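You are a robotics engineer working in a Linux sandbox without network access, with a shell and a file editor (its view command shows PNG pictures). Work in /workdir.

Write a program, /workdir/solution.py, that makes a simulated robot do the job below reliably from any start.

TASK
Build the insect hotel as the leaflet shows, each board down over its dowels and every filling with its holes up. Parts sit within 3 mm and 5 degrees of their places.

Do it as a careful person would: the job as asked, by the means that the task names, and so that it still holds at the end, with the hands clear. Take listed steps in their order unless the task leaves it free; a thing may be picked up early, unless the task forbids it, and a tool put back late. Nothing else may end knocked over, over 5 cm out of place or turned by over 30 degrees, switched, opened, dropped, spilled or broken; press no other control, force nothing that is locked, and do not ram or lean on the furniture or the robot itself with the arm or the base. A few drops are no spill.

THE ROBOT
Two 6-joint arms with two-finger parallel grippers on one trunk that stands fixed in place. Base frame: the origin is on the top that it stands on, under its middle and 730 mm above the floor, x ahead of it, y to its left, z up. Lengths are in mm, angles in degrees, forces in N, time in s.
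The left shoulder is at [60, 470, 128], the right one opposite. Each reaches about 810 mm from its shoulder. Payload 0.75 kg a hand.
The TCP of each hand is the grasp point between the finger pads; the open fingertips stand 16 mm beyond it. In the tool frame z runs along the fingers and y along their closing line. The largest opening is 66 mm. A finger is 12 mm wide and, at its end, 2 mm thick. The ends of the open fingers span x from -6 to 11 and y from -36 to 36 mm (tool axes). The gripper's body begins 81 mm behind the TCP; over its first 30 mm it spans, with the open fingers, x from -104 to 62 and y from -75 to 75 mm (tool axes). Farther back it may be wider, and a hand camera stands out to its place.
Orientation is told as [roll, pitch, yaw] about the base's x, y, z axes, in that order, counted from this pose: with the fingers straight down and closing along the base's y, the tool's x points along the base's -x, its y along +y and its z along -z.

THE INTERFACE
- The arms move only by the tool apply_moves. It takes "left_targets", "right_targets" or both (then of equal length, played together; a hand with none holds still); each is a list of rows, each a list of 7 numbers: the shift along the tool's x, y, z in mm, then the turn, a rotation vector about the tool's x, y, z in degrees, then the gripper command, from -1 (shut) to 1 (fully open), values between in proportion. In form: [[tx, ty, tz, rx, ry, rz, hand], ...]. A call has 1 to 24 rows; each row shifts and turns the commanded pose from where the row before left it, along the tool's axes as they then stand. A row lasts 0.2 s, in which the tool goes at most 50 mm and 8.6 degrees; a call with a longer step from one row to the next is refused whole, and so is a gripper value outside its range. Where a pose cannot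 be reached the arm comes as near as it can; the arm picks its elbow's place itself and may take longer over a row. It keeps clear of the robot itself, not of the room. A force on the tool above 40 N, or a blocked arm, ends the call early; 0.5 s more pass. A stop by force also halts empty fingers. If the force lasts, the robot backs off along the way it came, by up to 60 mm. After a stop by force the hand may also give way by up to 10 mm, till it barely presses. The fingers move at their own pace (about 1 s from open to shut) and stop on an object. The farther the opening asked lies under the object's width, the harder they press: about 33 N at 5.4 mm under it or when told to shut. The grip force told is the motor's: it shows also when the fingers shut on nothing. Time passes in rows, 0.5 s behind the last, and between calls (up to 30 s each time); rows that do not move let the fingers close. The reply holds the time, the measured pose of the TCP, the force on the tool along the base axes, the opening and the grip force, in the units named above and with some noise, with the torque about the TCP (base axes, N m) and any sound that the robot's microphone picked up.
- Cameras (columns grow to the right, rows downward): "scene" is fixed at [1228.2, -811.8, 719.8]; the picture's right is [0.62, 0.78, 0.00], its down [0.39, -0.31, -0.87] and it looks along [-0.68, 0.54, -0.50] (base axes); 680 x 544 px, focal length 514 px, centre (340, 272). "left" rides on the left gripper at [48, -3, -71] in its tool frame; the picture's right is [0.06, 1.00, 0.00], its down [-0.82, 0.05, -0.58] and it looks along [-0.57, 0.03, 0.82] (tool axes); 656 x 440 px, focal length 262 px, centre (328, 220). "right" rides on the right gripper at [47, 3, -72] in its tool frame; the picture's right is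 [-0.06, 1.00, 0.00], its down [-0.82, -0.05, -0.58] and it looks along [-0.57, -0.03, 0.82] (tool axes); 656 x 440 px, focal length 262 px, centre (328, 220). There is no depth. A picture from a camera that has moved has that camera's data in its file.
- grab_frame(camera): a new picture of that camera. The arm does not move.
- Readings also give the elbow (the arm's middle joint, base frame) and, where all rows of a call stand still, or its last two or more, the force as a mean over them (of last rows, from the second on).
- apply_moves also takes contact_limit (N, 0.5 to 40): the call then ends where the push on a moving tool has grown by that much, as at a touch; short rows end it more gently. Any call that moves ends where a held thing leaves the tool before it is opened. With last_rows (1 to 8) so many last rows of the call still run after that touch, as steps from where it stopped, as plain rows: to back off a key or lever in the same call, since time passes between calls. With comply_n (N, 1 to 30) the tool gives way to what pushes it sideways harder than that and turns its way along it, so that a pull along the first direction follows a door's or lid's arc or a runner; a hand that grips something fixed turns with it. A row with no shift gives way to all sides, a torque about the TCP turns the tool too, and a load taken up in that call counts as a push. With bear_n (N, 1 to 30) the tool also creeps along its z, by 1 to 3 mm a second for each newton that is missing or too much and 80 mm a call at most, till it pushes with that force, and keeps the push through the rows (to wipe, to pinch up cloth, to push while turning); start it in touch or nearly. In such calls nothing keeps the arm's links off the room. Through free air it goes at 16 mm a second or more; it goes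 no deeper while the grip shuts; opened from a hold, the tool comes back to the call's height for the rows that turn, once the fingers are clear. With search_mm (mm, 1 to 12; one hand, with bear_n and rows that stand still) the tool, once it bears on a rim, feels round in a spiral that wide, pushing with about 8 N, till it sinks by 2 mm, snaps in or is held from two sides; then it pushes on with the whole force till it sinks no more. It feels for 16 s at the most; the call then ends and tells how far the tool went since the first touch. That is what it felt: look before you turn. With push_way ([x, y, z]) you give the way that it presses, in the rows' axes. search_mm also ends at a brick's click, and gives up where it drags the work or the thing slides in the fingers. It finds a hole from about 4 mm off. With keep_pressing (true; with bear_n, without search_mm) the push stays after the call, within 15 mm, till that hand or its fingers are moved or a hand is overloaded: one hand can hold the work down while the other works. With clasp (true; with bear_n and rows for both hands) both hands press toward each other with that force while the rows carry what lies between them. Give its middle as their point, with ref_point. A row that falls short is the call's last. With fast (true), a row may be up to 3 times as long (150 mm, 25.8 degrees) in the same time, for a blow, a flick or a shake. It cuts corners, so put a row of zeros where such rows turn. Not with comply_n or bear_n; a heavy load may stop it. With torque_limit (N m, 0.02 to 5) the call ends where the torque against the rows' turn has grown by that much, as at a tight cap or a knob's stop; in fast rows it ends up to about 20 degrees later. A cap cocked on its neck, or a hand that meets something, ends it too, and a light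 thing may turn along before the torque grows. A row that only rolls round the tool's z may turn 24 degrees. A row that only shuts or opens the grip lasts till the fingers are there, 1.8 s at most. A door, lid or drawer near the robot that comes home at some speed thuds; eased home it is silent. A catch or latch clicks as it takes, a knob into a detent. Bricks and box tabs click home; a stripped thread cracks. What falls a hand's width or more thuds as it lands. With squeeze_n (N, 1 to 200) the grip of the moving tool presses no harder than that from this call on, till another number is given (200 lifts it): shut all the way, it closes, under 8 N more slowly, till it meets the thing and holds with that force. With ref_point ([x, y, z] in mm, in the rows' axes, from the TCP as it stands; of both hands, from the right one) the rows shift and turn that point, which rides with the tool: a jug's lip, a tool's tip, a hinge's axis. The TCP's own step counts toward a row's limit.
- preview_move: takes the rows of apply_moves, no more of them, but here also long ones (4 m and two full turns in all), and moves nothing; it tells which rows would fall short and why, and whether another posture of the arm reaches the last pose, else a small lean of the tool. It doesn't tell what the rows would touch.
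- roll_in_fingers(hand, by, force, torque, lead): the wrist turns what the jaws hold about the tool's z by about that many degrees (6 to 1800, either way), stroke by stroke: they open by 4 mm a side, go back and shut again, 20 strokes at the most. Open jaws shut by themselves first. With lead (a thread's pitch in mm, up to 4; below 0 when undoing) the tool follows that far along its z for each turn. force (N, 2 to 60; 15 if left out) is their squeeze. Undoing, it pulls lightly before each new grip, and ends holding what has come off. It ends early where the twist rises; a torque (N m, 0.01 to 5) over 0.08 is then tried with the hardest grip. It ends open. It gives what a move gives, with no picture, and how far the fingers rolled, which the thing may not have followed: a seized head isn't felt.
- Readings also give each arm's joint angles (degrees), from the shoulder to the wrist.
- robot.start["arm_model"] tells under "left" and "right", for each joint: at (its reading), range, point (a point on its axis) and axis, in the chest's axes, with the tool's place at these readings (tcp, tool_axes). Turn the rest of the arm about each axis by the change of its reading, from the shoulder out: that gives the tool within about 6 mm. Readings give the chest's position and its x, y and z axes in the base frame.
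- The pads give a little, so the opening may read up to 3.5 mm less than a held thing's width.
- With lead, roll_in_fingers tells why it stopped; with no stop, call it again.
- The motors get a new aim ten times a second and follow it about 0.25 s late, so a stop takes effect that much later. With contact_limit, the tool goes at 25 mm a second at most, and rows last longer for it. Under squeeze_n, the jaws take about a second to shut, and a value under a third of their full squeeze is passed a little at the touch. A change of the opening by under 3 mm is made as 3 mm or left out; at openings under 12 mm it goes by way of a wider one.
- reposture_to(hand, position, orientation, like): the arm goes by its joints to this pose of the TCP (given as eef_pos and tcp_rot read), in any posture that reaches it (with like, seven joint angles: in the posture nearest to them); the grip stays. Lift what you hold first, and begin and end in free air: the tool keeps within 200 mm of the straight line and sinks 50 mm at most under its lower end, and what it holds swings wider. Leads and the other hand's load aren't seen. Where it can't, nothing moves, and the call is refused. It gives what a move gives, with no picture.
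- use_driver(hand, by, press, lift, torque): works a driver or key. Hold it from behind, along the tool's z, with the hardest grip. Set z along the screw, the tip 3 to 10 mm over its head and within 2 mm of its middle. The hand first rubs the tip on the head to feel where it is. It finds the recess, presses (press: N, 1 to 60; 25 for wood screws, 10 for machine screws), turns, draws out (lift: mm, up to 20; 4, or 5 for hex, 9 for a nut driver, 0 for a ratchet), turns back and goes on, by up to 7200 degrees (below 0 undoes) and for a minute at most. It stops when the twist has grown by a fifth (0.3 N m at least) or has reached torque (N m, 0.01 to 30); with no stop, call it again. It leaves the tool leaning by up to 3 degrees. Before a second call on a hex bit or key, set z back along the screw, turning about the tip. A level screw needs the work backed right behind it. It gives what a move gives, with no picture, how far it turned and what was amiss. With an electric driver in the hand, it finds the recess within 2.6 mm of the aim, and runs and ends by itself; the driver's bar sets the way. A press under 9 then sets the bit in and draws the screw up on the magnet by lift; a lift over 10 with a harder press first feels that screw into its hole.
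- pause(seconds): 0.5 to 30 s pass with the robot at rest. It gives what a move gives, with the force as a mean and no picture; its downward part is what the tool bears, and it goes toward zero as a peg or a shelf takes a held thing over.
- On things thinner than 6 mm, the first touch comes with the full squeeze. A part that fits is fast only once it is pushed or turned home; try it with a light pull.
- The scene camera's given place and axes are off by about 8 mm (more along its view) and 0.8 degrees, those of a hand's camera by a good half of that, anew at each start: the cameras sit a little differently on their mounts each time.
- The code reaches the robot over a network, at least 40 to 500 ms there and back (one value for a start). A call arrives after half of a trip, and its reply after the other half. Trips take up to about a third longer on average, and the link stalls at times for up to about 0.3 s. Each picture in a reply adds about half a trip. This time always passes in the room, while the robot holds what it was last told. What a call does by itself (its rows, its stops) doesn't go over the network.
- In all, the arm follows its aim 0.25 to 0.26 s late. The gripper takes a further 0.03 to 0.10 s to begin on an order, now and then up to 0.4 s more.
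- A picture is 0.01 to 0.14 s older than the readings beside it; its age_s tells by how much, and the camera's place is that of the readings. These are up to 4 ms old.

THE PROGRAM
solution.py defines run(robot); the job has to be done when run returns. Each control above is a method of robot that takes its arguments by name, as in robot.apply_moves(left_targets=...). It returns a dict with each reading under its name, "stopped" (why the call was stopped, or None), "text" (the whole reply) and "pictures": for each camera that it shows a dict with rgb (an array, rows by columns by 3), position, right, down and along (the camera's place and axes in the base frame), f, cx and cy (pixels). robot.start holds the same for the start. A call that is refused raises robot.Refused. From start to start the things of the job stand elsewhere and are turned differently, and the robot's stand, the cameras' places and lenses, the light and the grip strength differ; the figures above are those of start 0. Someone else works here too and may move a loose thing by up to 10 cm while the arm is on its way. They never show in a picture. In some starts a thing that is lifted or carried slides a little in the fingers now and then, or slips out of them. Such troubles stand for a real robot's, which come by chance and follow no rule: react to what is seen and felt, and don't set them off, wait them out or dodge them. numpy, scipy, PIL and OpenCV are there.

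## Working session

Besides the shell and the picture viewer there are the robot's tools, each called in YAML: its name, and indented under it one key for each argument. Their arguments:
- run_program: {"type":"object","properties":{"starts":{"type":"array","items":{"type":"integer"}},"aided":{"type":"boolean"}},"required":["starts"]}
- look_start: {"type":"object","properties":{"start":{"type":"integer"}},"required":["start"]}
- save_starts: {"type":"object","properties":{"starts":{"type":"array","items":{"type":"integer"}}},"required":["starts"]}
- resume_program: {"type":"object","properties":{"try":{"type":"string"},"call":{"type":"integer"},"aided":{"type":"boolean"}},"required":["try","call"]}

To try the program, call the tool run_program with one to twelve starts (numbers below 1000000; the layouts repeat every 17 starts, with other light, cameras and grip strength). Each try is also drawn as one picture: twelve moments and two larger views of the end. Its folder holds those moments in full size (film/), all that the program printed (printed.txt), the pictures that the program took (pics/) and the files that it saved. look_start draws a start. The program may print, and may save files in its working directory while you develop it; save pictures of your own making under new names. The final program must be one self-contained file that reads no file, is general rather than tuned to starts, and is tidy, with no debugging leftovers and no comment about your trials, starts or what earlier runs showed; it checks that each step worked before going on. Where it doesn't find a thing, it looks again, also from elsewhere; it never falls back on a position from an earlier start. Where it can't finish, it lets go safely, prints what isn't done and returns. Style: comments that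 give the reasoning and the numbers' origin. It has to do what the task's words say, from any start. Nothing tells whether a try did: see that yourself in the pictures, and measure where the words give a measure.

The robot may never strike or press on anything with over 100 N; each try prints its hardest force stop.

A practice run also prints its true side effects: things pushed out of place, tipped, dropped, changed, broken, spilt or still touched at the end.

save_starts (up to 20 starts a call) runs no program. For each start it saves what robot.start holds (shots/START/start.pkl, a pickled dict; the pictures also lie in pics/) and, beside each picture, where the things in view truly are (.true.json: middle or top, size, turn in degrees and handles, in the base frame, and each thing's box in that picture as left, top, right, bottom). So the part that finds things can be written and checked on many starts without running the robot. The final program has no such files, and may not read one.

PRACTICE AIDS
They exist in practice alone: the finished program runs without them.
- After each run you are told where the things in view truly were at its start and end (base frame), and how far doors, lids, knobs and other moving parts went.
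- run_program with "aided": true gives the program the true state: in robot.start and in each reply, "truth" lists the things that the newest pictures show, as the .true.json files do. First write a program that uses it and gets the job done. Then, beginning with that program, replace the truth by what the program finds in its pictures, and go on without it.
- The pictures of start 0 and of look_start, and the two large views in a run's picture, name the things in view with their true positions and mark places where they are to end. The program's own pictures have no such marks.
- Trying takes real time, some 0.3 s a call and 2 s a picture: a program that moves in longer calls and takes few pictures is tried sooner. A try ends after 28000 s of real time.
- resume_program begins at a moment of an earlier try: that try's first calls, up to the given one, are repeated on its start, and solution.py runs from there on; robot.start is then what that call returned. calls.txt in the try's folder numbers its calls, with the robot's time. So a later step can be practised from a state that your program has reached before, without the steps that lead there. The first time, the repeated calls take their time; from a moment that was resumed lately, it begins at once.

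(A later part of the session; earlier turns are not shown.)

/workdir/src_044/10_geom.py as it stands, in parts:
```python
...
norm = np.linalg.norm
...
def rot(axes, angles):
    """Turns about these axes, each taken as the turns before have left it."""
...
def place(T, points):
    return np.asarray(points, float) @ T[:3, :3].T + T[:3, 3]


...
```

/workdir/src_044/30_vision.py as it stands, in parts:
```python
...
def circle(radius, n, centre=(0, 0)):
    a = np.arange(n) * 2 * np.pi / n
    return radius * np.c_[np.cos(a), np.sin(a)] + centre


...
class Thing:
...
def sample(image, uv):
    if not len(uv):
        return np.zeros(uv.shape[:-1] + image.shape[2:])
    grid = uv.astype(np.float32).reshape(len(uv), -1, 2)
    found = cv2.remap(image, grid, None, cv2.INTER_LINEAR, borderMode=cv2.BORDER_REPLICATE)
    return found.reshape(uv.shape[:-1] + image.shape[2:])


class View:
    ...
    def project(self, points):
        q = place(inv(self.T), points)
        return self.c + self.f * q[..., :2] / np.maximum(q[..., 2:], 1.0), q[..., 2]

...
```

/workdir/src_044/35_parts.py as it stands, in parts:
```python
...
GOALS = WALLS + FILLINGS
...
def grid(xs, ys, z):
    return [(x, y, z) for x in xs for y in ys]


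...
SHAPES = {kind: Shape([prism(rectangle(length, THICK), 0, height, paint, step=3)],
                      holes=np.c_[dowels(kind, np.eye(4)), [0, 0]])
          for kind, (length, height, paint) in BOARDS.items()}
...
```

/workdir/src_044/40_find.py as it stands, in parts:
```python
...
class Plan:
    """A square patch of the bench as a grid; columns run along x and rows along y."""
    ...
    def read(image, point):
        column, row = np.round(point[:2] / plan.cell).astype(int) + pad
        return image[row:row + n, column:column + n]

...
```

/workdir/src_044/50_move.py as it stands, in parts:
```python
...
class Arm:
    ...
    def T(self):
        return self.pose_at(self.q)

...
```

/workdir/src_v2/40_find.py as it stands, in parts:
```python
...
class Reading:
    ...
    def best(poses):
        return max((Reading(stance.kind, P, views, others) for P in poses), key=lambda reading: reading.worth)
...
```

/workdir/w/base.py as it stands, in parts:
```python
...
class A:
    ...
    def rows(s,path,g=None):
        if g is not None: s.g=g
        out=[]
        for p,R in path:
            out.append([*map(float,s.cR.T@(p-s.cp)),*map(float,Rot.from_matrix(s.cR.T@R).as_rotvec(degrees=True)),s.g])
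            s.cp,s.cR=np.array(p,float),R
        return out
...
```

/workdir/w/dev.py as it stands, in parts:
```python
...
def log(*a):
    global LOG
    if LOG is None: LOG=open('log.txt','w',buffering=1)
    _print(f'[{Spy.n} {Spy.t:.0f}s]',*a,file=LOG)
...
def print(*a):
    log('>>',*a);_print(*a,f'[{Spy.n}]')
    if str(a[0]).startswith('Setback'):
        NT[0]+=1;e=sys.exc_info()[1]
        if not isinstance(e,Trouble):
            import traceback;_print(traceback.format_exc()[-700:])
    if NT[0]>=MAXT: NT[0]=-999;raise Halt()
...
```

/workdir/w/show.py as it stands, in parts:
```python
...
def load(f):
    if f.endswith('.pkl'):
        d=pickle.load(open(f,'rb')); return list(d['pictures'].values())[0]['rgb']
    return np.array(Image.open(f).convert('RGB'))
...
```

```bash
cd /workdir; grep -E "coax|sink|settle|STRAY" runs/047_start344/log.txt | awk '/coax/{n++; if(n%3==1) print; next}{n=0;print}' | cut -c1-150 | sed 's/dq \[[^]]*\]//' | head -120
```

```text
[915 1820s] STRAY log 3.3 [[3.2, -1.0]]
[918 1828s] l settle 4 [422. -82.  82.] err [ 1.8 -1.1  1.1 -0.4 -0.2  0.1]  F [ 1.9 -1.9  6.4] op 0.0 
[919 1830s] l settle 4 [421. -78.  81.] err [0.3 2.4 0.9 0.1 0.3 0. ]  F [-2.   1.7  5.6] op 0.0 
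[921 1832s] l sink 7 False [ 1.3 -2.   0.1 -0.8 -0.5 -0.1] F [ 1.3 -2.   8.4]
[922 1834s] coax [424.9 -84.9  65.1] [-0.5  1.2 12.3]
[925 1837s] coax [424.9 -84.8  65.1] [-1.7  2.2 12.1]
[928 1840s] coax [425.2 -84.7  65.2] [-5.7  2.7 11.5]
[931 1843s] coax [425.6 -84.6  65. ] [ 2.1 -7.8 16.3]
[934 1846s] coax [426.1 -84.1  65.1] [-4.1 -1.4 11.7]
[937 1849s] coax [427.2 -83.1  65.1] [-2.8 -2.4 12.4]
[944 1860s] STRAY log 0.6 [[0.6, 0.1]]
[947 1867s] l sink 7 False [ 0.6 -0.5 -1.  -0.2 -0.1 -0.1] F [ 1.5 -3.1  6.3]
[948 1868s] coax [439.8 -74.6  65.2] [ 0.9 -3.9  7.5]
[951 1871s] coax [439.7 -74.4  65.1] [ 6.5 -7.8 14. ]
[954 1874s] coax [439.6 -74.4  65.1] [-0.3  2.4  8.1]
[957 1877s] coax [438.5 -74.3  65.1] [-0.7  4.8  8.4]
[960 1880s] coax [437.3 -74.4  65.1] [ 2.2  2.6 11.8]
[968 1892s] STRAY log 0.8 [[0.8, -0.0]]
[971 1900s] l settle 4 [425. -82.  81.] err [ 1.3 -1.2  0.7 -0.1  0.1  0.1]  F [ 2.1 -3.5  6.8] op 0.0 
[972 1902s] l settle 4 [424. -80.  81.] err [ 0.2  0.9  0.9 -0.1 -0.  -0.1]  F [ 0.9 -1.9  6.7] op 0.0 
[974 1905s] l sink 7 False [ 1.1 -1.8 -0.  -0.6 -0.4 -0.1] F [ 1.9 -4.7 11.2]
[975 1906s] coax [428.5 -86.3  65.4] [ 1.3 -2.5 10.7]
[978 1909s] coax [428.5 -86.   65.3] [ 0.2 -2.4 13.3]
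[985 1920s] STRAY log 0.8 [[0.8, 0.0]]
[988 1928s] l settle 4 [421. -73.  81.] err [-0.9 -0.5  0.4  0.1  0.1 -0.2]  F [-3.3  3.4  4.9] op 0.0 
[989 1930s] l settle 4 [421. -73.  81.] err [-1.  -0.5  0.4 -0.2 -0.   0.1]  F [-4.2  5.5  2.4] op 0.0 
[990 1931s] l sink 7 False [ 0.   0.1 -0.1 -0.1  0.1  0.1] F [ 1.  -4.1  9. ]
[991 1932s] coax [423.  -76.7  64.6] [ 3.7 -8.8 16.8]
[994 1936s] coax [423.1 -76.8  64.6] [-0.5 -1.8 11.4]
[997 1938s] coax [423.3 -77.   64.6] [-3.1  0.  13.5]
[1005 1951s] STRAY log 1.1 [[0.7, 0.9]]
[1008 1958s] l settle 4 [434. -83.  82.] err [ 2.  -0.9  0.9 -0.4  0.1  0.1]  F [-3.3  2.9  3.4] op 0.0 
[1009 1961s] l settle 4 [431. -84.  81.] err [-1.3 -2.1  0.7 -0.3 -0.5  0. ]  F [ 1.9 -4.7  8.3] op 0.0 
[1011 1964s] l sink 7 False [ 0.4 -0.8 -0.  -0.5 -0.3  0. ] F [ 3.6 -6.  10.6]
[1012 1964s] coax [434.  -89.5  65.2] [ 1.1 -2.6 12.3]
[1015 1968s] coax [433.4 -88.4  64.9] [  8.1 -14.3  16.8]
[1021 1978s] STRAY log 0.5 [[0.5, 0.1]]
[1024 1986s] l settle 4 [428. -81.  81.] err [ 0.4  0.7  0.8 -0.2  0.2  0. ]  F [-5.1  6.6  1.8] op 0.0 
[1026 1988s] l sink 7 False [ 1.3 -1.9 -0.1 -0.6 -0.4  0. ] F [ 2.2 -3.6  9.8]
[1027 1989s] coax [432.1 -87.8  65.2] [ 4.3 -8.1 13.7]
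[1030 1992s] coax [432.  -87.6  65.2] [  7.7 -13.3  15.4]
[1033 1996s] coax [431.5 -86.6  65.1] [ 1.5 -5.7 13.6]
[1036 1999s] coax [431.4 -85.6  64.9] [  6.5 -14.5  15.7]
[1039 2002s] coax [431.7 -84.7  65.3] [-3.2 -4.4 13. ]
[1042 2005s] coax [431.5 -84.3  65.1] [  4.4 -14.   16.2]
[1045 2008s] coax [432.9 -81.8  65.3] [-7.6  3.  10.6]
[1051 2017s] STRAY log 0.7 [[-0.6, -0.4]]
[1054 2025s] l settle 4 [429. -65.  81.] err [-0.7  0.1  0.5  0.3  0.2  0. ]  F [-3.3  6.1  3.6] op 0.0 
[1055 2026s] l sink 7 False [ 1.5 -1.2 -0.3 -0.5 -0.3 -0.1] F [ 4.4 -7.1 11.6]
[1056 2027s] coax [432.8 -69.8  64.4] [ 6.6 -9.2 15.9]
[1059 2030s] coax [432.7 -69.7  64.5] [-3.8  4.6  8.6]
[1062 2033s] coax [432.7 -69.8  64.4] [ 4.  -3.7 14.3]
[1065 2036s] coax [432.7 -70.3  64.6] [-8.4 12.4  6.3]
[1071 2048s] STRAY log 0.4 [[-0.2, 0.3]]
[1075 2057s] STRAY reeds 2.2 [[1.3, 1.1], [1.0, 0.9], [1.3, 1.8], [0.1, 1.8]]
[1078 2066s] l settle 4 [306. -58.  82.] err [ 0.  -0.2  0.5 -0.2  0.  -0.1]  F [ 1.  -2.3  3.1] op 0.0 
[1079 2067s] l sink 7 False [-0.1 -0.5 -1.5 -0.1 -0.  -0. ] F [ 1.2 -3.9  9.9]
[1080 2068s] coax [305.6 -57.8  63.5] [ 0.2 -4.2 13. ]
[1083 2071s] coax [305.5 -57.2  63.9] [-2.8  3.3  7.8]
[1086 2074s] coax [305.6 -57.2  63.6] [  3.5 -12.2  15.3]
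[1089 2077s] coax [305.  -55.6  63.7] [ 2.5 -8.2 13.9]
[1092 2080s] coax [304.8 -54.9  63.6] [ 0.2 -4.8 11.3]
[1095 2083s] coax [304.8 -52.9  63.8] [  4.9 -12.6  15.9]
[1102 2094s] STRAY reeds 1.7 [[1.3, 1.1], [0.0, 0.1], [-0.5, -1.0], [-0.2, 1.5]]
[1105 2103s] l settle 4 [306. -57.  82.] err [ 0.   0.2  0.1 -0.3 -0.2 -0.1]  F [ 0.4 -2.8  2.9] op 0.0 
[1106 2104s] l sink 7 False [ 0.4 -1.3 -0.8 -0.3 -0.1  0.1] F [ 0.3 -3.3  9.1]
[1107 2105s] coax [305.8 -57.1  63.5] [-0.5 -1.5 13.6]
[1110 2108s] coax [305.5 -56.1  63.7] [-3.3  4.3  9.9]
[1113 2111s] coax [304.9 -54.5  64. ] [-3.2  3.6  7.9]
[1116 2114s] coax [305.3 -53.4  64.1] [-1.8 -2.  13.9]
[1123 2125s] STRAY reeds 1.7 [[1.3, 1.1], [-0.6, 0.0], [-0.7, -1.1], [-0.6, 0.7]]
[1126 2135s] l settle 4 [302.  -5.  81.] err [ 0.4 -1.1 -0.2 -0.4 -0.2 -0. ]  F [ 0.7 -2.8  3. ] op 0.0 
[1127 2137s] l settle 4 [302.  -4.  79.] err [-0.2 -0.6 -2.   0.   0.2  0.1]  F [-2.2  4.1  3.1] op 0.0 
[1129 2140s] l sink 7 False [ 0.1 -0.1 -0.2 -0.1 -0.  -0.1] F [ 0.  -3.2 15.1]
[1130 2141s] coax [298.8  -2.3  62.4] [ 2.4 -7.2 17.9]
[1133 2144s] coax [298.9  -2.3  62.4] [ 1.  -2.4 15.9]
[1136 2147s] coax [299.   -2.5  62.5] [-1.   4.1 14.4]
[1139 2150s] coax [298.9  -3.2  62.4] [ 0.2  2.7 17.7]
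[1142 2153s] coax [298.7  -4.1  62.4] [-2.9 10.4 11.5]
[1145 2156s] coax [299.   -7.1  62.5] [-4.1 13.1 10.7]
[1153 2167s] STRAY reeds 2.2 [[1.3, 1.1], [-0.5, 0.8], [-0.7, -1.1], [0.5, 2.1]]
[1156 2176s] l settle 4 [306. -21.  81.] err [-0.3  0.1 -0.4  0.1 -0.  -0.2]  F [ 0.9 -1.7  3. ] op 0.0 
[1157 2177s] l sink 7 False [ 0.8 -0.7 -1.7 -0.1 -0.1 -0. ] F [ 0.7 -2.6  8.5]
[1158 2178s] coax [304.9 -18.6  62.4] [ 1.5 -4.1 17.3]
[1161 2181s] coax [304.8 -18.4  62.4] [ 5.5 -9.5 16.2]
[1164 2184s] coax [303.9 -15.9  62.8] [-2.5  5.8  7.6]
[1167 2188s] coax [303.2 -14.9  62.7] [-2.3  7.9  5.2]
[1170 2191s] coax [302.2 -15.3  62.5] [ 1.2  0.8 11.2]
[1173 2194s] coax [301.6 -14.9  62.3] [  7.6 -10.9  14. ]
[1179 2204s] STRAY reeds 1.7 [[1.3, 1.1], [-0.1, 0.3], [-0.1, -1.0], [0.5, -0.1]]
```

```bash
cd /workdir; grep -E "fit (1075|1102|1179)" runs/047_start344/log.txt; python3 -c "
import cv2,glob,numpy as np
fs=sorted(glob.glob('runs/047_start344/ov/1179_*.jpg'));print(fs)
ims=[cv2.imread(f) for f in fs]
cv2.imwrite('w/t.png',np.vstack([np.hstack([cv2.resize(i[40:300,170:490],None,fx=1.6,fy=1.6) for i in ims[k:k+3]]) for k in (0,3)]))"
```

```text
[1075 2057s] fit 1075_5 hotel [-0.4  0.5  0.2 -0.3  0.4 -0.2] 1023 0.78
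[1075 2057s] fit 1075_6 hotel [-0.1 -1.7  0.3  0.1 -0.2  0.1] 713 0.72
[1075 2057s] fit 1075_7 None [ 1.3  1.  -0.1 -0.1  0.  -0. ] 51 0.45
[1075 2057s] fit 1075_8 None [ 1.   0.8 -0.2 -0.1  0.  -0. ] 72 0.46
[1075 2057s] fit 1075_9 None [ 1.3  1.7  0.2 -0.1  0.  -0. ] 57 0.44
[1075 2057s] fit 1075_0 None [ 0.1  1.7 -0.4 -0.1  0.  -0. ] 62 0.55
[1102 2094s] fit 1102_1 hotel [-0.1  1.7 -0.4 -0.1  0.2 -0.1] 1042 0.77
[1102 2094s] fit 1102_2 hotel [-0.3 -1.7  0.2  0.1 -0.3  0.1] 715 0.73
[1102 2094s] fit 1102_3 None [ 0.2 -0.8 -0.2 -0.  -0.  -0. ] 62 0.39
[1102 2094s] fit 1102_4 None [ 0.   0.1 -0.1 -0.  -0.   0. ] 66 0.5
[1102 2094s] fit 1102_5 None [-0.5 -1.  -0.1 -0.   0.  -0. ] 56 0.43
[1102 2094s] fit 1102_6 None [-0.1  1.5 -0.4 -0.  -0.   0. ] 62 0.5
[1179 2204s] fit 1179_9 hotel [ 0.4  1.3 -0.2 -0.   0.2 -0. ] 1048 0.78
[1179 2204s] fit 1179_0 hotel [-0.5 -1.6  0.3  0.  -0.2  0. ] 717 0.72
[1179 2204s] fit 1179_1 None [-1.7 -2.1 -0.  -0.   0.   0. ] 62 0.37
[1179 2204s] fit 1179_2 None [-0.1  0.3  0.1 -0.   0.   0. ] 65 0.48
[1179 2204s] fit 1179_3 None [-0.1 -1.  -0.3 -0.  -0.  -0. ] 57 0.42
[1179 2204s] fit 1179_4 None [ 0.5 -0.1 -0.3 -0.   0.   0. ] 53 0.53
['runs/047_start344/ov/1179_0.jpg', 'runs/047_start344/ov/1179_1.jpg', 'runs/047_start344/ov/1179_2.jpg', 'runs/047_start344/ov/1179_3.jpg', 'runs/047_start344/ov/1179_4.jpg', 'runs/047_start344/ov/1179_9.jpg']
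```

View /workdir/w/t.png

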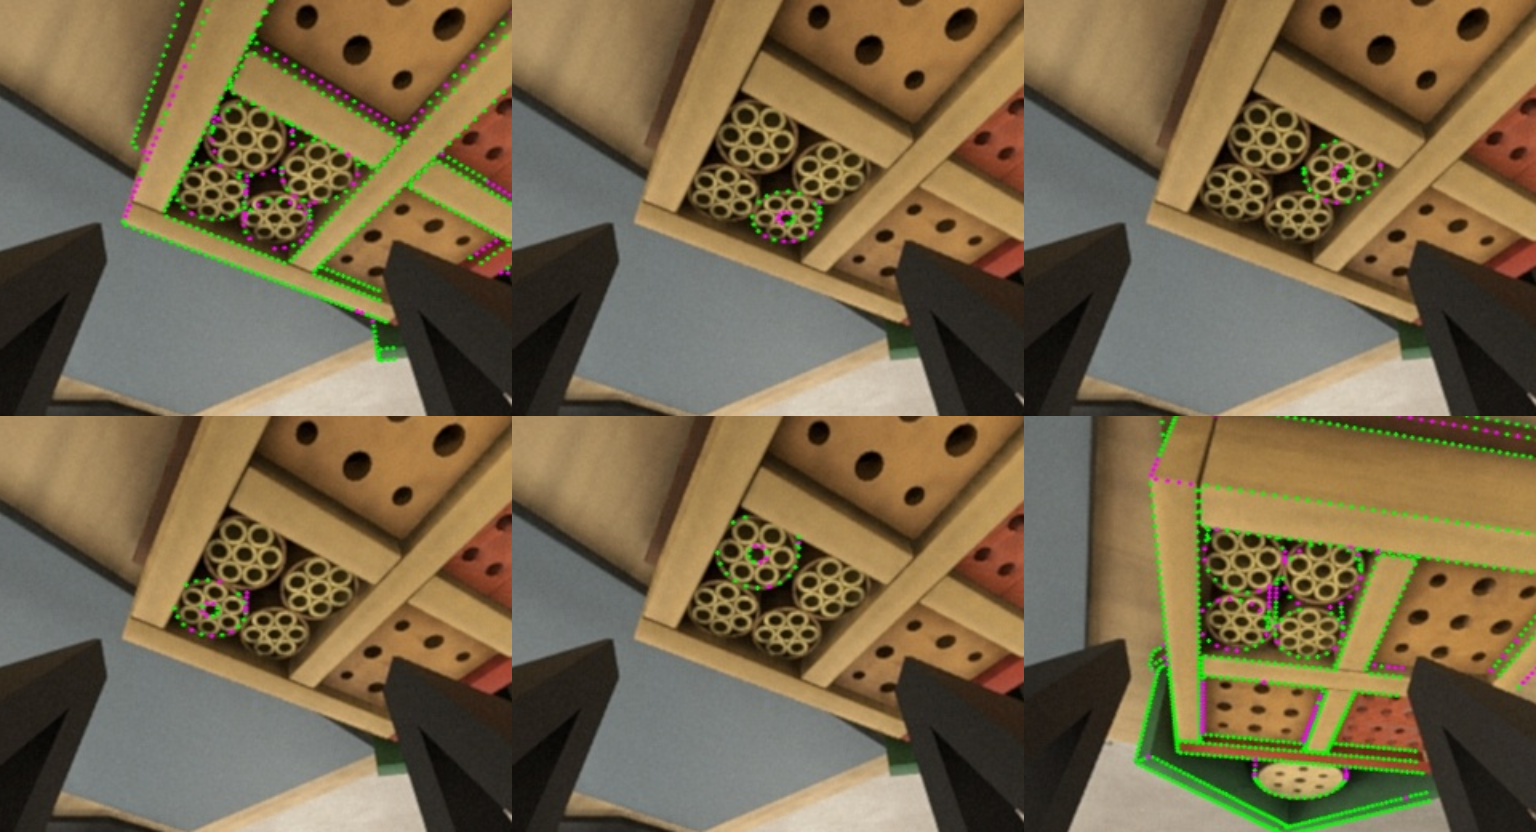

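```bash
cd /workdir; cat w/meas2.py; echo ------; cat w/meas4.py; echo -----; cat src/30_vision.py | sed -n 95,296p
```

```text
src=open('/workdir/w/meas.py').read();exec(src[:src.index('for s,t in D.items()')])
parts=[Thing(SHAPES[k],T.copy(),k) for k,T in GOALS];FULL=hotel_shape(parts)
def pics(d):
    P=sorted(glob.glob(d+'/pics/*_left.png'),key=lambda f:int(f.split('/')[-1].split('_')[0]))[-22:];out=[]
    for f in P:
        im=cv2.imread(f);b,g,r=[im[...,k].astype(float) for k in range(3)]
        if ((g>1.2*r)&(g>1.2*b)&(g>30))[:300,158:498].sum()>500 and ((r>1.7*g)&(r>70))[20:300,158:498].sum()>1500: out.append(f)
    return out[-4:]
OUT={}
for s in map(int,sys.argv[1:]):
    A=np.array([r.split() for r in D[s].split(';')],float);H=flat(*A[0,:2],A[0,3])@pose((0,-44.8,0))
    def miss(x):
        H=flat(*x);return [min((place(inv(H),np.r_[a[:2],0])[:2]-g[:2,3] for k2,g in GOALS if k2==k),key=norm) for k,a in zip(K,A[1:])]
    x=least_squares(lambda x:np.ravel(miss(x)[:9]),[*H[:2,3],A[0,3]]).x;H=flat(*x);V=[]
    for f in pics(f'/workdir/runs/044_start{s}'):
        j=json.load(open(f[:-3]+'json'));pic=dict(rgb=np.array(Image.open(f).convert('RGB')),f=j.get('f',261.7),cx=328,cy=220)
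        C=camera_pose(j) if 'position' in j else None
        if C is None: print(j);sys.exit()
        fg=fit_fingers(pic,MOUNT['left'],66);Tt=C@fg.T
        def mk(bal):
            v=View(pic,C,bal)
            for hull in FINGER_HULLS:
                for p in both_fingers(hull,66): v.hide(place(Tt,p))
            return v
        v=mk(np.zeros(3));v=mk(colour_cast([v],Thing(BARE,H)));hot=Thing(FULL,H)
        hot.T=hunt(hot,v,[]).T;fit=refit(hot,[v],[],(6,6,6,2,2,2));hot.T=fit.T;fit=refit(hot,[v],[],(2,2,1.5,.4,.4,.7))
        v.T=inv(fit.T)@v.T;v.share=fit.share;v.name=f[-13:];V.append(v)
    OUT[s]=V,[place(inv(H),np.r_[a[:2],0])[:2] for a in A[-2:]]
    pickle.dump(OUT[s],open(f'/tmp/end{s}.pk','wb'))
    print(s,[(v.name,round(v.share,2)) for v in V],flush=True)
------
exec(open('/workdir/w/lib.py').read())
np.set_printoptions(precision=1)
built=[Thing(SHAPES[k],T.copy(),k) for k,T in GOALS]
def rich():
    sh=SHAPES['reeds']
    return sh
for name,spread,wide,doubt in (('fixed',(1.5,1.5,.2,.2,.2,.2),2,.4),('fixed,nodoubt',(1.5,1.5,.2,.2,.2,.2),2,0),('z.5',(1.5,1.5,.6,.3,.3,.2),2,.4)):
  E=[];rows=[]
  for f in sorted(glob.glob('/tmp/end5*.pk')):
    V,tr=pickle.load(open(f,'rb'));V=[v for v in V if v.share>.5][-2:];row=[]
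    for p in built[13:]:
        rest=Thing(hotel_shape([o for o in built if o is not p]),np.eye(4))
        fit=refit(Thing(BUILT_IN[p.kind],p.T,p.kind),V,[rest],spread,wide,doubt);top=(place(fit.T,50*Z)-place(p.T,50*Z))[:2]
        t=[a-p.T[:2,3] for a in tr if norm(a-p.T[:2,3])<8]
        if t: E.append(top-t[0])
        row.append(f'{top}'+(f'({t[0]})' if t else ''))
    rows.append(f[-6:-3]+' '+' '.join(row))
  print(name,np.mean(E,0).round(2).tolist(),np.std(E,0).round(2).tolist(),np.sort(norm(E,axis=1))[-5:])
  if name=='fixed': print('\n'.join(rows))
-----
        self.faint = False      # set if it is known to be there though it may not show from above


def depth_in(things, points, reach=30):
    """How deep each point lies in the things; negative outside them, and told only within reach."""
    deepest = np.full(len(points), -float(reach))
    for thing in things:
        local = place(inv(thing.T), points)
        for solid in thing.shape.solids:
            near = norm(local - solid.centre, axis=1) < solid.radius + reach
            if near.any():
                depth = -(local[near] @ solid.planes[:, :3].T + solid.planes[:, 3]).max(1)
                deepest[near] = np.maximum(deepest[near], depth)
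    return deepest


def sample(image, uv):
    if not len(uv):
        return np.zeros(uv.shape[:-1] + image.shape[2:])
    grid = uv.astype(np.float32).reshape(len(uv), -1, 2)
    found = cv2.remap(image, grid, None, cv2.INTER_LINEAR, borderMode=cv2.BORDER_REPLICATE)
    return found.reshape(uv.shape[:-1] + image.shape[2:])


class View:
    """A picture with the true place of its camera and the part of it that the fingers hide."""

    def __init__(self, picture, T, balance=np.zeros(3)):
        self.rgb = unclipped(picture['rgb'], balance)
        self.f, self.c = picture['f'], np.array([picture['cx'], picture['cy']]) - 0.5
        self.T, self.balance = T, balance
        self.hidden = np.zeros(self.rgb.shape[:2], np.uint8)
        self.tints = tint(cv2.blur(self.rgb, (3, 3))) - np.float32(balance)
        # Beyond the bench's edge, things stand against the pale floor and not against wood.
        pale = (unlike(self.tints, 'card') < 2.6) & (self.tints[..., 2] > PAINT['bench'][2] - 0.15)
        self.pale = cv2.dilate(cv2.erode(np.float32(pale), np.ones((3, 3))), np.ones((11, 11)))

    def hide(self, points):
        uv = np.clip(self.project(points)[0], -5000, 5000)
        outline = cv2.convexHull(uv.round().astype(np.int32))
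        cv2.fillConvexPoly(self.hidden, outline, 1)
        cv2.polylines(self.hidden, [outline], True, 1, 7)

    def project(self, points):
        q = place(inv(self.T), points)
        return self.c + self.f * q[..., :2] / np.maximum(q[..., 2:], 1.0), q[..., 2]

    def shows(self, uv, depth):
        h, w = self.hidden.shape
        inside = (depth > 12) & (uv > 3).all(-1) & (uv < [w - 4, h - 4]).all(-1)
        at = np.where(inside[..., None], uv, 0).round().astype(int)
        return inside & (self.hidden[at[..., 1], at[..., 0]] == 0)

    def cast(self, things, uv):
        """Depth and tint that the model predicts at these pixels. The bench is a backdrop that hides nothing."""
        rays = np.c_[(uv - self.c) / self.f, np.ones(len(uv))] @ self.T[:3, :3].T
        depth = np.full(len(uv), 2000.0)
        colour = np.where(sample(self.pale, uv)[:, None] > 0.5, PAINT['card'], PAINT['bench'])
        for thing in things:
            eye, local = place(inv(thing.T), self.T[:3, 3]), rays @ thing.T[:3, :3]
            ways = unit(local)
            for solid in thing.shape.solids:
                to = solid.centre - eye
                near = np.flatnonzero(to @ to - (ways @ to)**2 < solid.radius**2)
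                slope = local[near] @ solid.planes[:, :3].T
                t = -(solid.planes[:, :3] @ eye + solid.planes[:, 3]) / np.where(abs(slope) < 1e-9, 1e-9, slope)
                enter = np.where(slope < 0, t, -1e9)
                face, enter = enter.argmax(1), enter.max(1)
                hit = (enter < np.where(slope < 0, 1e9, t).min(1)) & (enter > 0) & (enter < depth[near])
                depth[near[hit]] = enter[hit]
                # The light comes from above: a wall is about a third darker than a top.
                shade = 0.12 * (solid.planes[face[hit], :3] @ thing.T[2, :3] - 1)
                colour[near[hit]] = solid.tints[face[hit]] + np.outer(shade, Z)
        return depth, colour

    def marks(self, thing, others, faint=False):
        """The thing's edge points that should show, if asked the faint ones too: model point, pixel, normal, change of tint."""
        edges, drawn = thing.shape.edges, thing.shape.drawn
        eye = place(inv(thing.T), self.T[:3, 3])
        least, most = np.sort((unit(eye - edges[:, :1]) * edges[:, 2:]).sum(2)).T
        # The edges of a face that is seen edge-on fall together, and only the nearest of them counts.
        sharp = (edges[:, 2] * edges[:, 3]).sum(1) < 0.6
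        edges = edges[np.where(sharp, most > 0.08, (least <= 0) & (most > 0))]
        drawn = drawn[(unit(eye - drawn[:, 0]) * drawn[:, 2]).sum(1) > 0.3]
        both = np.concatenate([edges, drawn])
        uv, depth = self.project(place(thing.T, both[:, 0]))
        keep = np.flatnonzero(self.shows(uv, depth))
        both, uv, depth = both[keep], uv[keep], depth[keep]
        along = unit(self.project(place(thing.T, both[:, 0] + 0.1 * both[:, 1]))[0] - uv)
        across = along[:, ::-1] * [1, -1]
        far, colour = self.cast([thing, *others], np.concatenate([uv, uv + 1.5 * across, uv - 1.5 * across]))
        colour = colour.reshape(3, -1, 3)
        change = np.where((keep < len(edges))[:, None], colour[1] - colour[2], both[:, 3])
        far = far.reshape(3, -1)
        if faint:
            # Of two like faces, one behind the other, the farther is mostly in shade.
            like = (norm(change, axis=1) < 0.05) & (abs(far[2] - far[1]) > 10)
            change[like] = np.outer(np.sign(far[2] - far[1])[like], 0.05 * Z)
        good = (far[0] > depth - 0.7) & (norm(change, axis=1) > 0.04)
        return both[good, 0], uv[good], across[good], change[good]

    def colouring(self, thing, others):
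        """For points all over what shows of a thing, how unlike its paint the picture is."""
        solid = thing.shape.solids[0]
        uv, depth = self.project(place(thing.T, solid.centre + 0.7 * (solid.edges[::3, 0] - solid.centre)))
        uv = uv[self.shows(uv, depth)]
        depth, paint = self.cast([thing], uv)
        return unlike(sample(self.tints, uv), paint)[self.cast(others, uv)[0] > depth]

    def holes(self, thing, others):
        """For each hole that should show, whether it is darker than the face around it."""
        holes = thing.shape.holes
        facing = unit(place(inv(thing.T), self.T[:3, 3]) - holes)[:, 2] * np.where(holes[:, 2] > 1, 1, -1)
        ring = np.pad(np.r_[circle(1.5, 4), circle(5.3, 8)], ((0, 0), (0, 1)))
        uv, depth = self.project(place(thing.T, holes[:, None] + ring))
        # A hole has to be some pixels across to be told.
        keep = self.shows(uv, depth).all(1) & (5 * facing * self.f / np.maximum(depth[:, 0], 1) > 1.8)
        if not keep.any():
            return np.zeros(0, bool)
        light = np.sort(sample(self.rgb, uv[keep]).sum(2)[:, :4])[:, 0], sample(self.rgb, uv[keep]).sum(2)[:, 4:]
        free = self.cast(others, uv[keep, 0])[0] > depth[keep, 0] - 1
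        return (light[0] < 0.75 * np.median(light[1], 1))[free]

    def edges(self, uv, across, change, reach, doubt):
        """The places on a line across each mark, and how well each is an edge with the expected change of tint.

        Between like colours shade may upset the expectation; there any sharp step counts too, by the share doubt.
        """
        t = np.arange(-reach - 4, reach + 4.01, 0.5)
        line = uv[:, None] + t[None, :, None] * across[:, None]
        along = (across[:, ::-1] * [1, -1])[:, None]
        profile = np.mean([sample(self.rgb, line + k * along) for k in ((-2, -1, 0, 1, 2) if doubt else (-1, 0, 1))], 0)
        tints, light = tint(profile), np.log(profile.sum(2) + 30)
        step = tints[:, 12:-4] - tints[:, 4:-12]
        slope = norm(profile[:, 8:-6] - profile[:, 6:-8], axis=2)
        before, slope, after = slope[:, :-2], slope[:, 1:-1], slope[:, 2:]
        agree = np.clip((unit(step) * unit(change)[:, None]).sum(2), 0, 1)**2
        size = norm(step, axis=2) / norm(change, axis=1)[:, None] + 1e-6
        size = np.clip(np.minimum(size, 3 / size), 0, 1)
        # A step over 4 px, less the even slope that its surroundings have; wood grain stays under 4 %.
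        sharp = abs(2 * (light[:, 12:-4] - light[:, 4:-12]) - (light[:, 16:] - light[:, :-16]))
        alike = np.clip(1.5 - norm(change[:, :2], axis=1, keepdims=True) / 0.2, 0, 1)
        match = np.maximum(agree * size, doubt * alike * np.clip(sharp / 0.04 - 0.5, 0, 1.5))
        places = t[8:-8] + 0.25 * (after - before) / np.maximum(2 * slope - before - after, 1e-3)
        peak = (slope >= before) & (slope >= after)
        return np.where(peak, places, t[8:-8]), peak * np.sqrt(slope) * match

    def seek(self, uv, across, change, radius, doubt=0.0):
        """For each mark, how far across it the best edge lies, and its score; 0.8 is good enough."""
        places, score = self.edges(uv, across, change, radius, doubt)
        score = score * np.exp(-0.5 * (places / radius)**2)
        best = np.arange(len(uv)), score.argmax(1)
        return places[best], score[best]


def credit(score):
    """What an edge is worth as evidence: about 1 for a clear one."""
    return 1.5 * score / (score + 2)


class Fit:
    """Fits a thing's pose to its edges in some views.

    spread says how far the pose may be off, along and about its own axes. The result is the pose T,
    its information matrix, the number of marks that should show, those found, their share and their worth.
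    """

    def __init__(self, thing, views, others, spread, radii=(8, 4, 2.5, 2), prior=None, doubt=0.0):
        others = [o for o in others if o is not thing]
        prior = thing.T if prior is None else prior
        trial, pull = Thing(thing.shape, thing.T), np.diag(1 / np.square(spread))
        self.T, self.info, self.count, self.share, self.worth = thing.T, np.zeros((6, 6)), 0, 0.0, 0.0
        self.found = np.zeros((0, 3))
        for radius in radii:
            found, scores, self.count = [], [], 0
            for view in views:
                points, uv, across, change = view.marks(trial, others, doubt > 0)
                if len(points):
                    t, score = view.seek(uv, across, change, radius, doubt)
                    ok = score > 0.8
                    scores.append(score[ok])
                    found.append((view, points[ok], (uv + t[:, None] * across)[ok], across[ok]))
                    self.count += len(points)
            if not found:
                return
            for scale in np.array([0.5, 0.25, 0.25]) * radius:
                miss, slopes = (np.concatenate(part) for part in zip(*(self.misses(trial.T, *f) for f in found)))
                # Neighbouring marks share their errors, so each counts as good to 0.6 px only.
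                weights = credit(np.concatenate(scores)) / (1 + (miss / scale)**2) / max(0.6, scale)**2
                self.info = slopes.T @ (weights[:, None] * slopes)
                push = slopes.T @ (weights * miss) + pull @ offset(trial.T, prior)
                trial.T = nudged(trial.T, np.linalg.solve(self.info + pull, push))
        self.found = np.concatenate([points for _, points, *_ in found])[abs(miss) < 1.0]
        self.T, self.share = trial.T, len(self.found) / self.count
        self.worth = 0.6**2 * weights.sum() - 0.3 * self.count

    @staticmethod
    def misses(T, view, points, uv, across):
        seen, depth = view.project(place(T, points))
        pulled = np.c_[across * view.f, -(across * (seen - view.c)).sum(1)] / depth[:, None]
        pulled = pulled @ view.T[:3, :3].T @ T[:3, :3]
        return ((uv - seen) * across).sum(1), np.c_[pulled, np.radians(np.cross(points, pulled))]
```

```bash
cd /workdir; ls /tmp/end5*.pk | wc -l; grep -n "^class Plan" -A32 src/40_find.py; cat > w/canes.py <<'EOF'
exec(open('/workdir/w/lib.py').read())
np.set_printoptions(precision=1,suppress=True,linewidth=200)
def canes(views,T,pitch=8.1,r0=1.5,r1=3.7,reach=4):
    span=np.arange(-reach-9,reach+9.01,0.25)
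    top=place(T,np.array(grid(span,span,50)))
    ring=np.pad(np.r_[circle(r0,4),circle(r1,12)],((0,0),(0,1)))
    C=0
    for v in views:
        L=np.log(sample(v.rgb,v.project(top[:,None]+ring)[0]).sum(2)+30)
        C=C+(L[:,4:].mean(1)-L[:,:4].mean(1)).reshape(len(span),-1).T
    C=np.float32(C/len(views));s=np.array(grid(span[36:-36],span[36:-36],0))[:,:2];best=[]
    for yaw in range(0,60,5):
        holes=np.r_[[(0,0)],circle(pitch,6)@rot('Z',yaw)[:2,:2].T]
        sc=sample(C,(s[:,None]+holes-span[0])*4).mean(1);best.append((sc.max(),s[sc.argmax()],yaw))
    return max(best,key=lambda b:b[0])
built=[Thing(SHAPES[k],T.copy(),k) for k,T in GOALS]
DATA=[(f,*pickle.load(open(f,'rb'))) for f in sorted(glob.glob('/tmp/end5*.pk'))]
for kw in [dict(pitch=7.6),dict(),dict(pitch=8.5),dict(r1=3.3),dict(r1=4)]:
  E=[];rows=[];S=[];D=[]
  for f,V,tr in DATA:
    V=[v for v in V if v.share>.5][-2:];row=[]
    for p in built[13:17]:
        sc,top,yaw=canes(V,p.T,**kw);S.append(sc)
        if len(V)==2: D.append(canes(V[:1],p.T,**kw)[1]-canes(V[1:],p.T,**kw)[1])
        t=[a-p.T[:2,3] for a in tr if norm(a-p.T[:2,3])<8]
        if t: E.append(top-t[0])
        row.append(f'{top}{sc:.2f}'+(f'({t[0]})' if t else ''))
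    rows.append(f[-6:-3]+' '+' '.join(row))
  print(kw,np.mean(S).round(3),np.mean(E,0).round(2).tolist(),np.std(E,0).round(2).tolist(),np.sort(norm(E,axis=1))[-5:],np.median(norm(D,axis=1)))
  if not kw: print('\n'.join(rows))
EOF
export OMP_NUM_THREADS=1 OPENBLAS_NUM_THREADS=1; python3 w/canes.py
```

```text
12
8:class Plan:
9-    """A square patch of the bench as a grid; columns run along x and rows along y."""
10-
11-    def __init__(self, centre, span, cell):
12-        self.cell, self.corner = cell, np.array(centre[:2], float) - span
13-        steps = np.arange(0, 2 * span, cell)
14-        self.xy = np.dstack(np.meshgrid(steps, steps)) + self.corner
15-
16-    def tints(self, view, z):
17-        uv, depth = view.project(np.dstack([self.xy, np.full(self.xy.shape[:2], z)]))
18-        return tint(sample(view.rgb, uv)) - np.float32(view.balance), view.shows(uv, depth)
19-
20-    def cells(self, xy):
21-        return (np.asarray(xy)[..., :2] - self.corner) / self.cell
22-
23-
24-def colour_cast(views, hotel=None):
25-    """The commonest colour right round the back board, or else in front of the robot, is the bench's."""
26-    plan = Plan((450, 0), 350, 4) if hotel is None else Plan(place(hotel.T, MIDDLE), 180, 2)
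27-    points = np.pad(plan.xy, ((0, 0), (0, 0), (0, 1))).reshape(-1, 3)
28-    bare = True if hotel is None else abs(depth_in([hotel], points + Z, 80) + 45).reshape(plan.xy.shape[:2]) < 25
29-    laid = [plan.tints(view, 0) for view in views]
30-    tints = np.concatenate([tints[seen & bare] + view.balance for view, (tints, seen) in zip(views, laid)])
31-    mode = PAINT['bench']
32-    # Where red is cut off, only the brightness tells anything.
33-    sound = np.where(tints[:, 0] + tints[:, 2] / 0.3 < np.log(252), 1, 0.02)
34-    for width in [0.12] * 4 + [0.04] * 8:
35-        weights = np.exp(-0.5 * (norm(tints[:, :2] - mode[:2], axis=1) / width)**2) + 1e-12
36-        mode = np.r_[np.average(tints[:, :2], 0, weights * sound), np.average(tints[:, 2], 0, weights)]
37-    return mode - PAINT['bench']
38-
39-
40-def evidence(plan, views, stance, ground):
{'pitch': 7.6} 0.99 [0.25, -0.03] [0.33, 0.49] [0.8 0.9 1.  1.  1.3] 0.25
{} 1.036 [0.32, -0.05] [0.3, 0.48] [0.8 0.9 1.  1.  1.1] 0.3535533905932738
510 [-0.8 -0.8]1.41([-0.9 -0.9]) [-0.8  0.8]1.32 [ 0.5 -0.5]1.34 [-0.8  0.5]1.18([-1.3  0.4])
511 [-0.8 -0.5]1.03([-0.6 -0.2]) [-0.5 -1. ]1.15 [ 0.5 -0.5]0.72 [-0.5 -1.8]0.90([-1.1 -1.3])
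512 [-0.2 -0.5]1.68 [-0.5  0.5]1.49([-1.   0.7]) [0.8 1.5]1.18([1.1 2.5]) [0.2 0.5]1.52
513 [-0.8  0.8]1.04([-1.3  1.2]) [-0.8  0.8]0.88 [ 0.5 -0.8]1.06([ 0.4 -1. ]) [0.5 0.8]0.92
514 [ 0.5 -0.2]1.18([0.5 0.6]) [-0.5 -0.5]1.24 [0.2 0. ]1.14([0.4 0.6]) [ 0.2 -0.2]1.14
516 [ 1.  -0.8]0.49 [1.2 0.2]0.93([ 1.  -0.2]) [ 0.8 -0.8]0.71([ 0.5 -0.4]) [0.8 0.5]0.98
517 [-0.5 -0.5]0.80 [-0.8  0.2]0.88 [-1.2 -0.8]0.93([-1.8 -1.3]) [-2.  -0.5]0.96([-2.  -1.2])
518 [-0.2 -0.5]0.33([-0.9 -0.8]) [-0.2 -1.2]1.01 [-0.8 -0.8]0.72 [-1.8 -1.8]0.88([-2.  -2.7])
519 [-0.5 -0.2]0.74([-1.1 -0.1]) [-0.2  0.5]0.88([-0.7  0.9]) [-0.2 -1.2]0.82 [-1.2 -0.2]0.84
520 [-0.8 -0.2]0.98 [-0.8  0. ]1.16([-1.   0.4]) [ 0.2 -0.2]1.32 [ 0.  -0.5]1.30([-0.6 -0.5])
521 [-0.2 -0.8]0.91 [-0.5 -1.8]0.89 [0.5 1.2]0.80([-0.3  0.6]) [ 0.5 -0.2]1.10([0. 0.])
522 [-0.2 -0.2]1.07([-0.4 -0.4]) [-0.5 -0.2]1.24 [-1.2 -0.8]1.27([-1.8 -0.7]) [-0.8 -0.5]1.28
{'pitch': 8.5} 0.974 [0.3, -0.04] [0.31, 0.47] [0.8 0.8 0.9 1.  1. ] 0.3535533905932738
{'r1': 3.3} 1.074 [0.32, -0.05] [0.28, 0.46] [0.7 0.8 1.  1.  1.1] 0.25
{'r1': 4} 0.935 [0.36, -0.13] [0.37, 0.61] [1.1 1.1 1.1 1.2 1.4] 0.5590169943749475
```

```bash
cd /workdir; cat > w/rect.py <<'EOF'
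exec(open('/workdir/w/lib.py').read())
ims=[]
for f in sorted(glob.glob('/tmp/end5*.pk')):
    V,tr=pickle.load(open(f,'rb'));V=[v for v in V if v.share>.5][-2:]
    pl=Plan((0,102.5),40,0.32);P=np.dstack([pl.xy,np.full(pl.xy.shape[:2],62)])
    im=np.mean([sample(v.rgb,v.project(P)[0]) for v in V],0).clip(0,255).astype('u1')[::-1,:,::-1].copy();cv2.circle(im,(125,125),2,(0,0,255),-1);cv2.putText(im,f[-6:-3],(3,15),0,.5,(255,255,255));ims.append(im)
cv2.imwrite('/workdir/w/t.png',np.vstack([np.hstack(ims[k:k+6]) for k in (0,6)]))
EOF
python3 w/rect.py; grep -n "def persist" -A32 src/60_job.py; grep -n "def build" -A22 src/60_job.py
```

```text
959:    def persist(self, step):
960-        """Repeats a step till it tells that it is done; after trouble, from a clean state."""
961-        self.failures, self.pecks, trouble = 0, 0, None
962-        for _ in range(24):
963-            try:
964-                if trouble:
965-                    self.recover()
966-                trouble = None
967-                if step():
968-                    return
969-            except SETBACKS as error:
970-                print(f'Setback with {len(self.built)} parts built in: {error}')
971-                self.failures, trouble = self.failures + 1, error
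972-        raise trouble or Trouble('the step does not come to an end')
973-
974-    def build(self):
975-        if self.bench is None:
976-            self.persist(self.prepare)
977-            self.persist(self.explore)
978-        while len(self.built) < len(GOALS):
979-            if len(self.built) == len(WALLS):
980-                self.persist(self.clear_leaflet)
981-            if len(self.built) in (0, 1, len(WALLS)):
982-                self.persist(self.bring_hotel)
983-            if len(self.built) == len(GOALS) - 1:
984-                self.persist(functools.partial(self.true_up, 'reeds'))
985-            self.persist(self.advance)
986-        self.persist(self.inspect)
987-        for kind in ROUND:
988-            self.persist(functools.partial(self.true_up, kind))
989-
990-    def finish(self):
991-        """Frees the hands, puts the leaflet back and parks the arms."""
974:    def build(self):
975-        if self.bench is None:
976-            self.persist(self.prepare)
977-            self.persist(self.explore)
978-        while len(self.built) < len(GOALS):
979-            if len(self.built) == len(WALLS):
980-                self.persist(self.clear_leaflet)
981-            if len(self.built) in (0, 1, len(WALLS)):
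982-                self.persist(self.bring_hotel)
983-            if len(self.built) == len(GOALS) - 1:
984-                self.persist(functools.partial(self.true_up, 'reeds'))
985-            self.persist(self.advance)
986-        self.persist(self.inspect)
987-        for kind in ROUND:
988-            self.persist(functools.partial(self.true_up, kind))
989-
990-    def finish(self):
991-        """Frees the hands, puts the leaflet back and parks the arms."""
992-        for step in (self.free_hand, self.return_leaflet, self.withdraw):
993-            try:
994-                self.persist(step)
995-            except SETBACKS as error:
996-                self.faults.append(f'{step.__name__.replace("_", " ")}: {error}')
```

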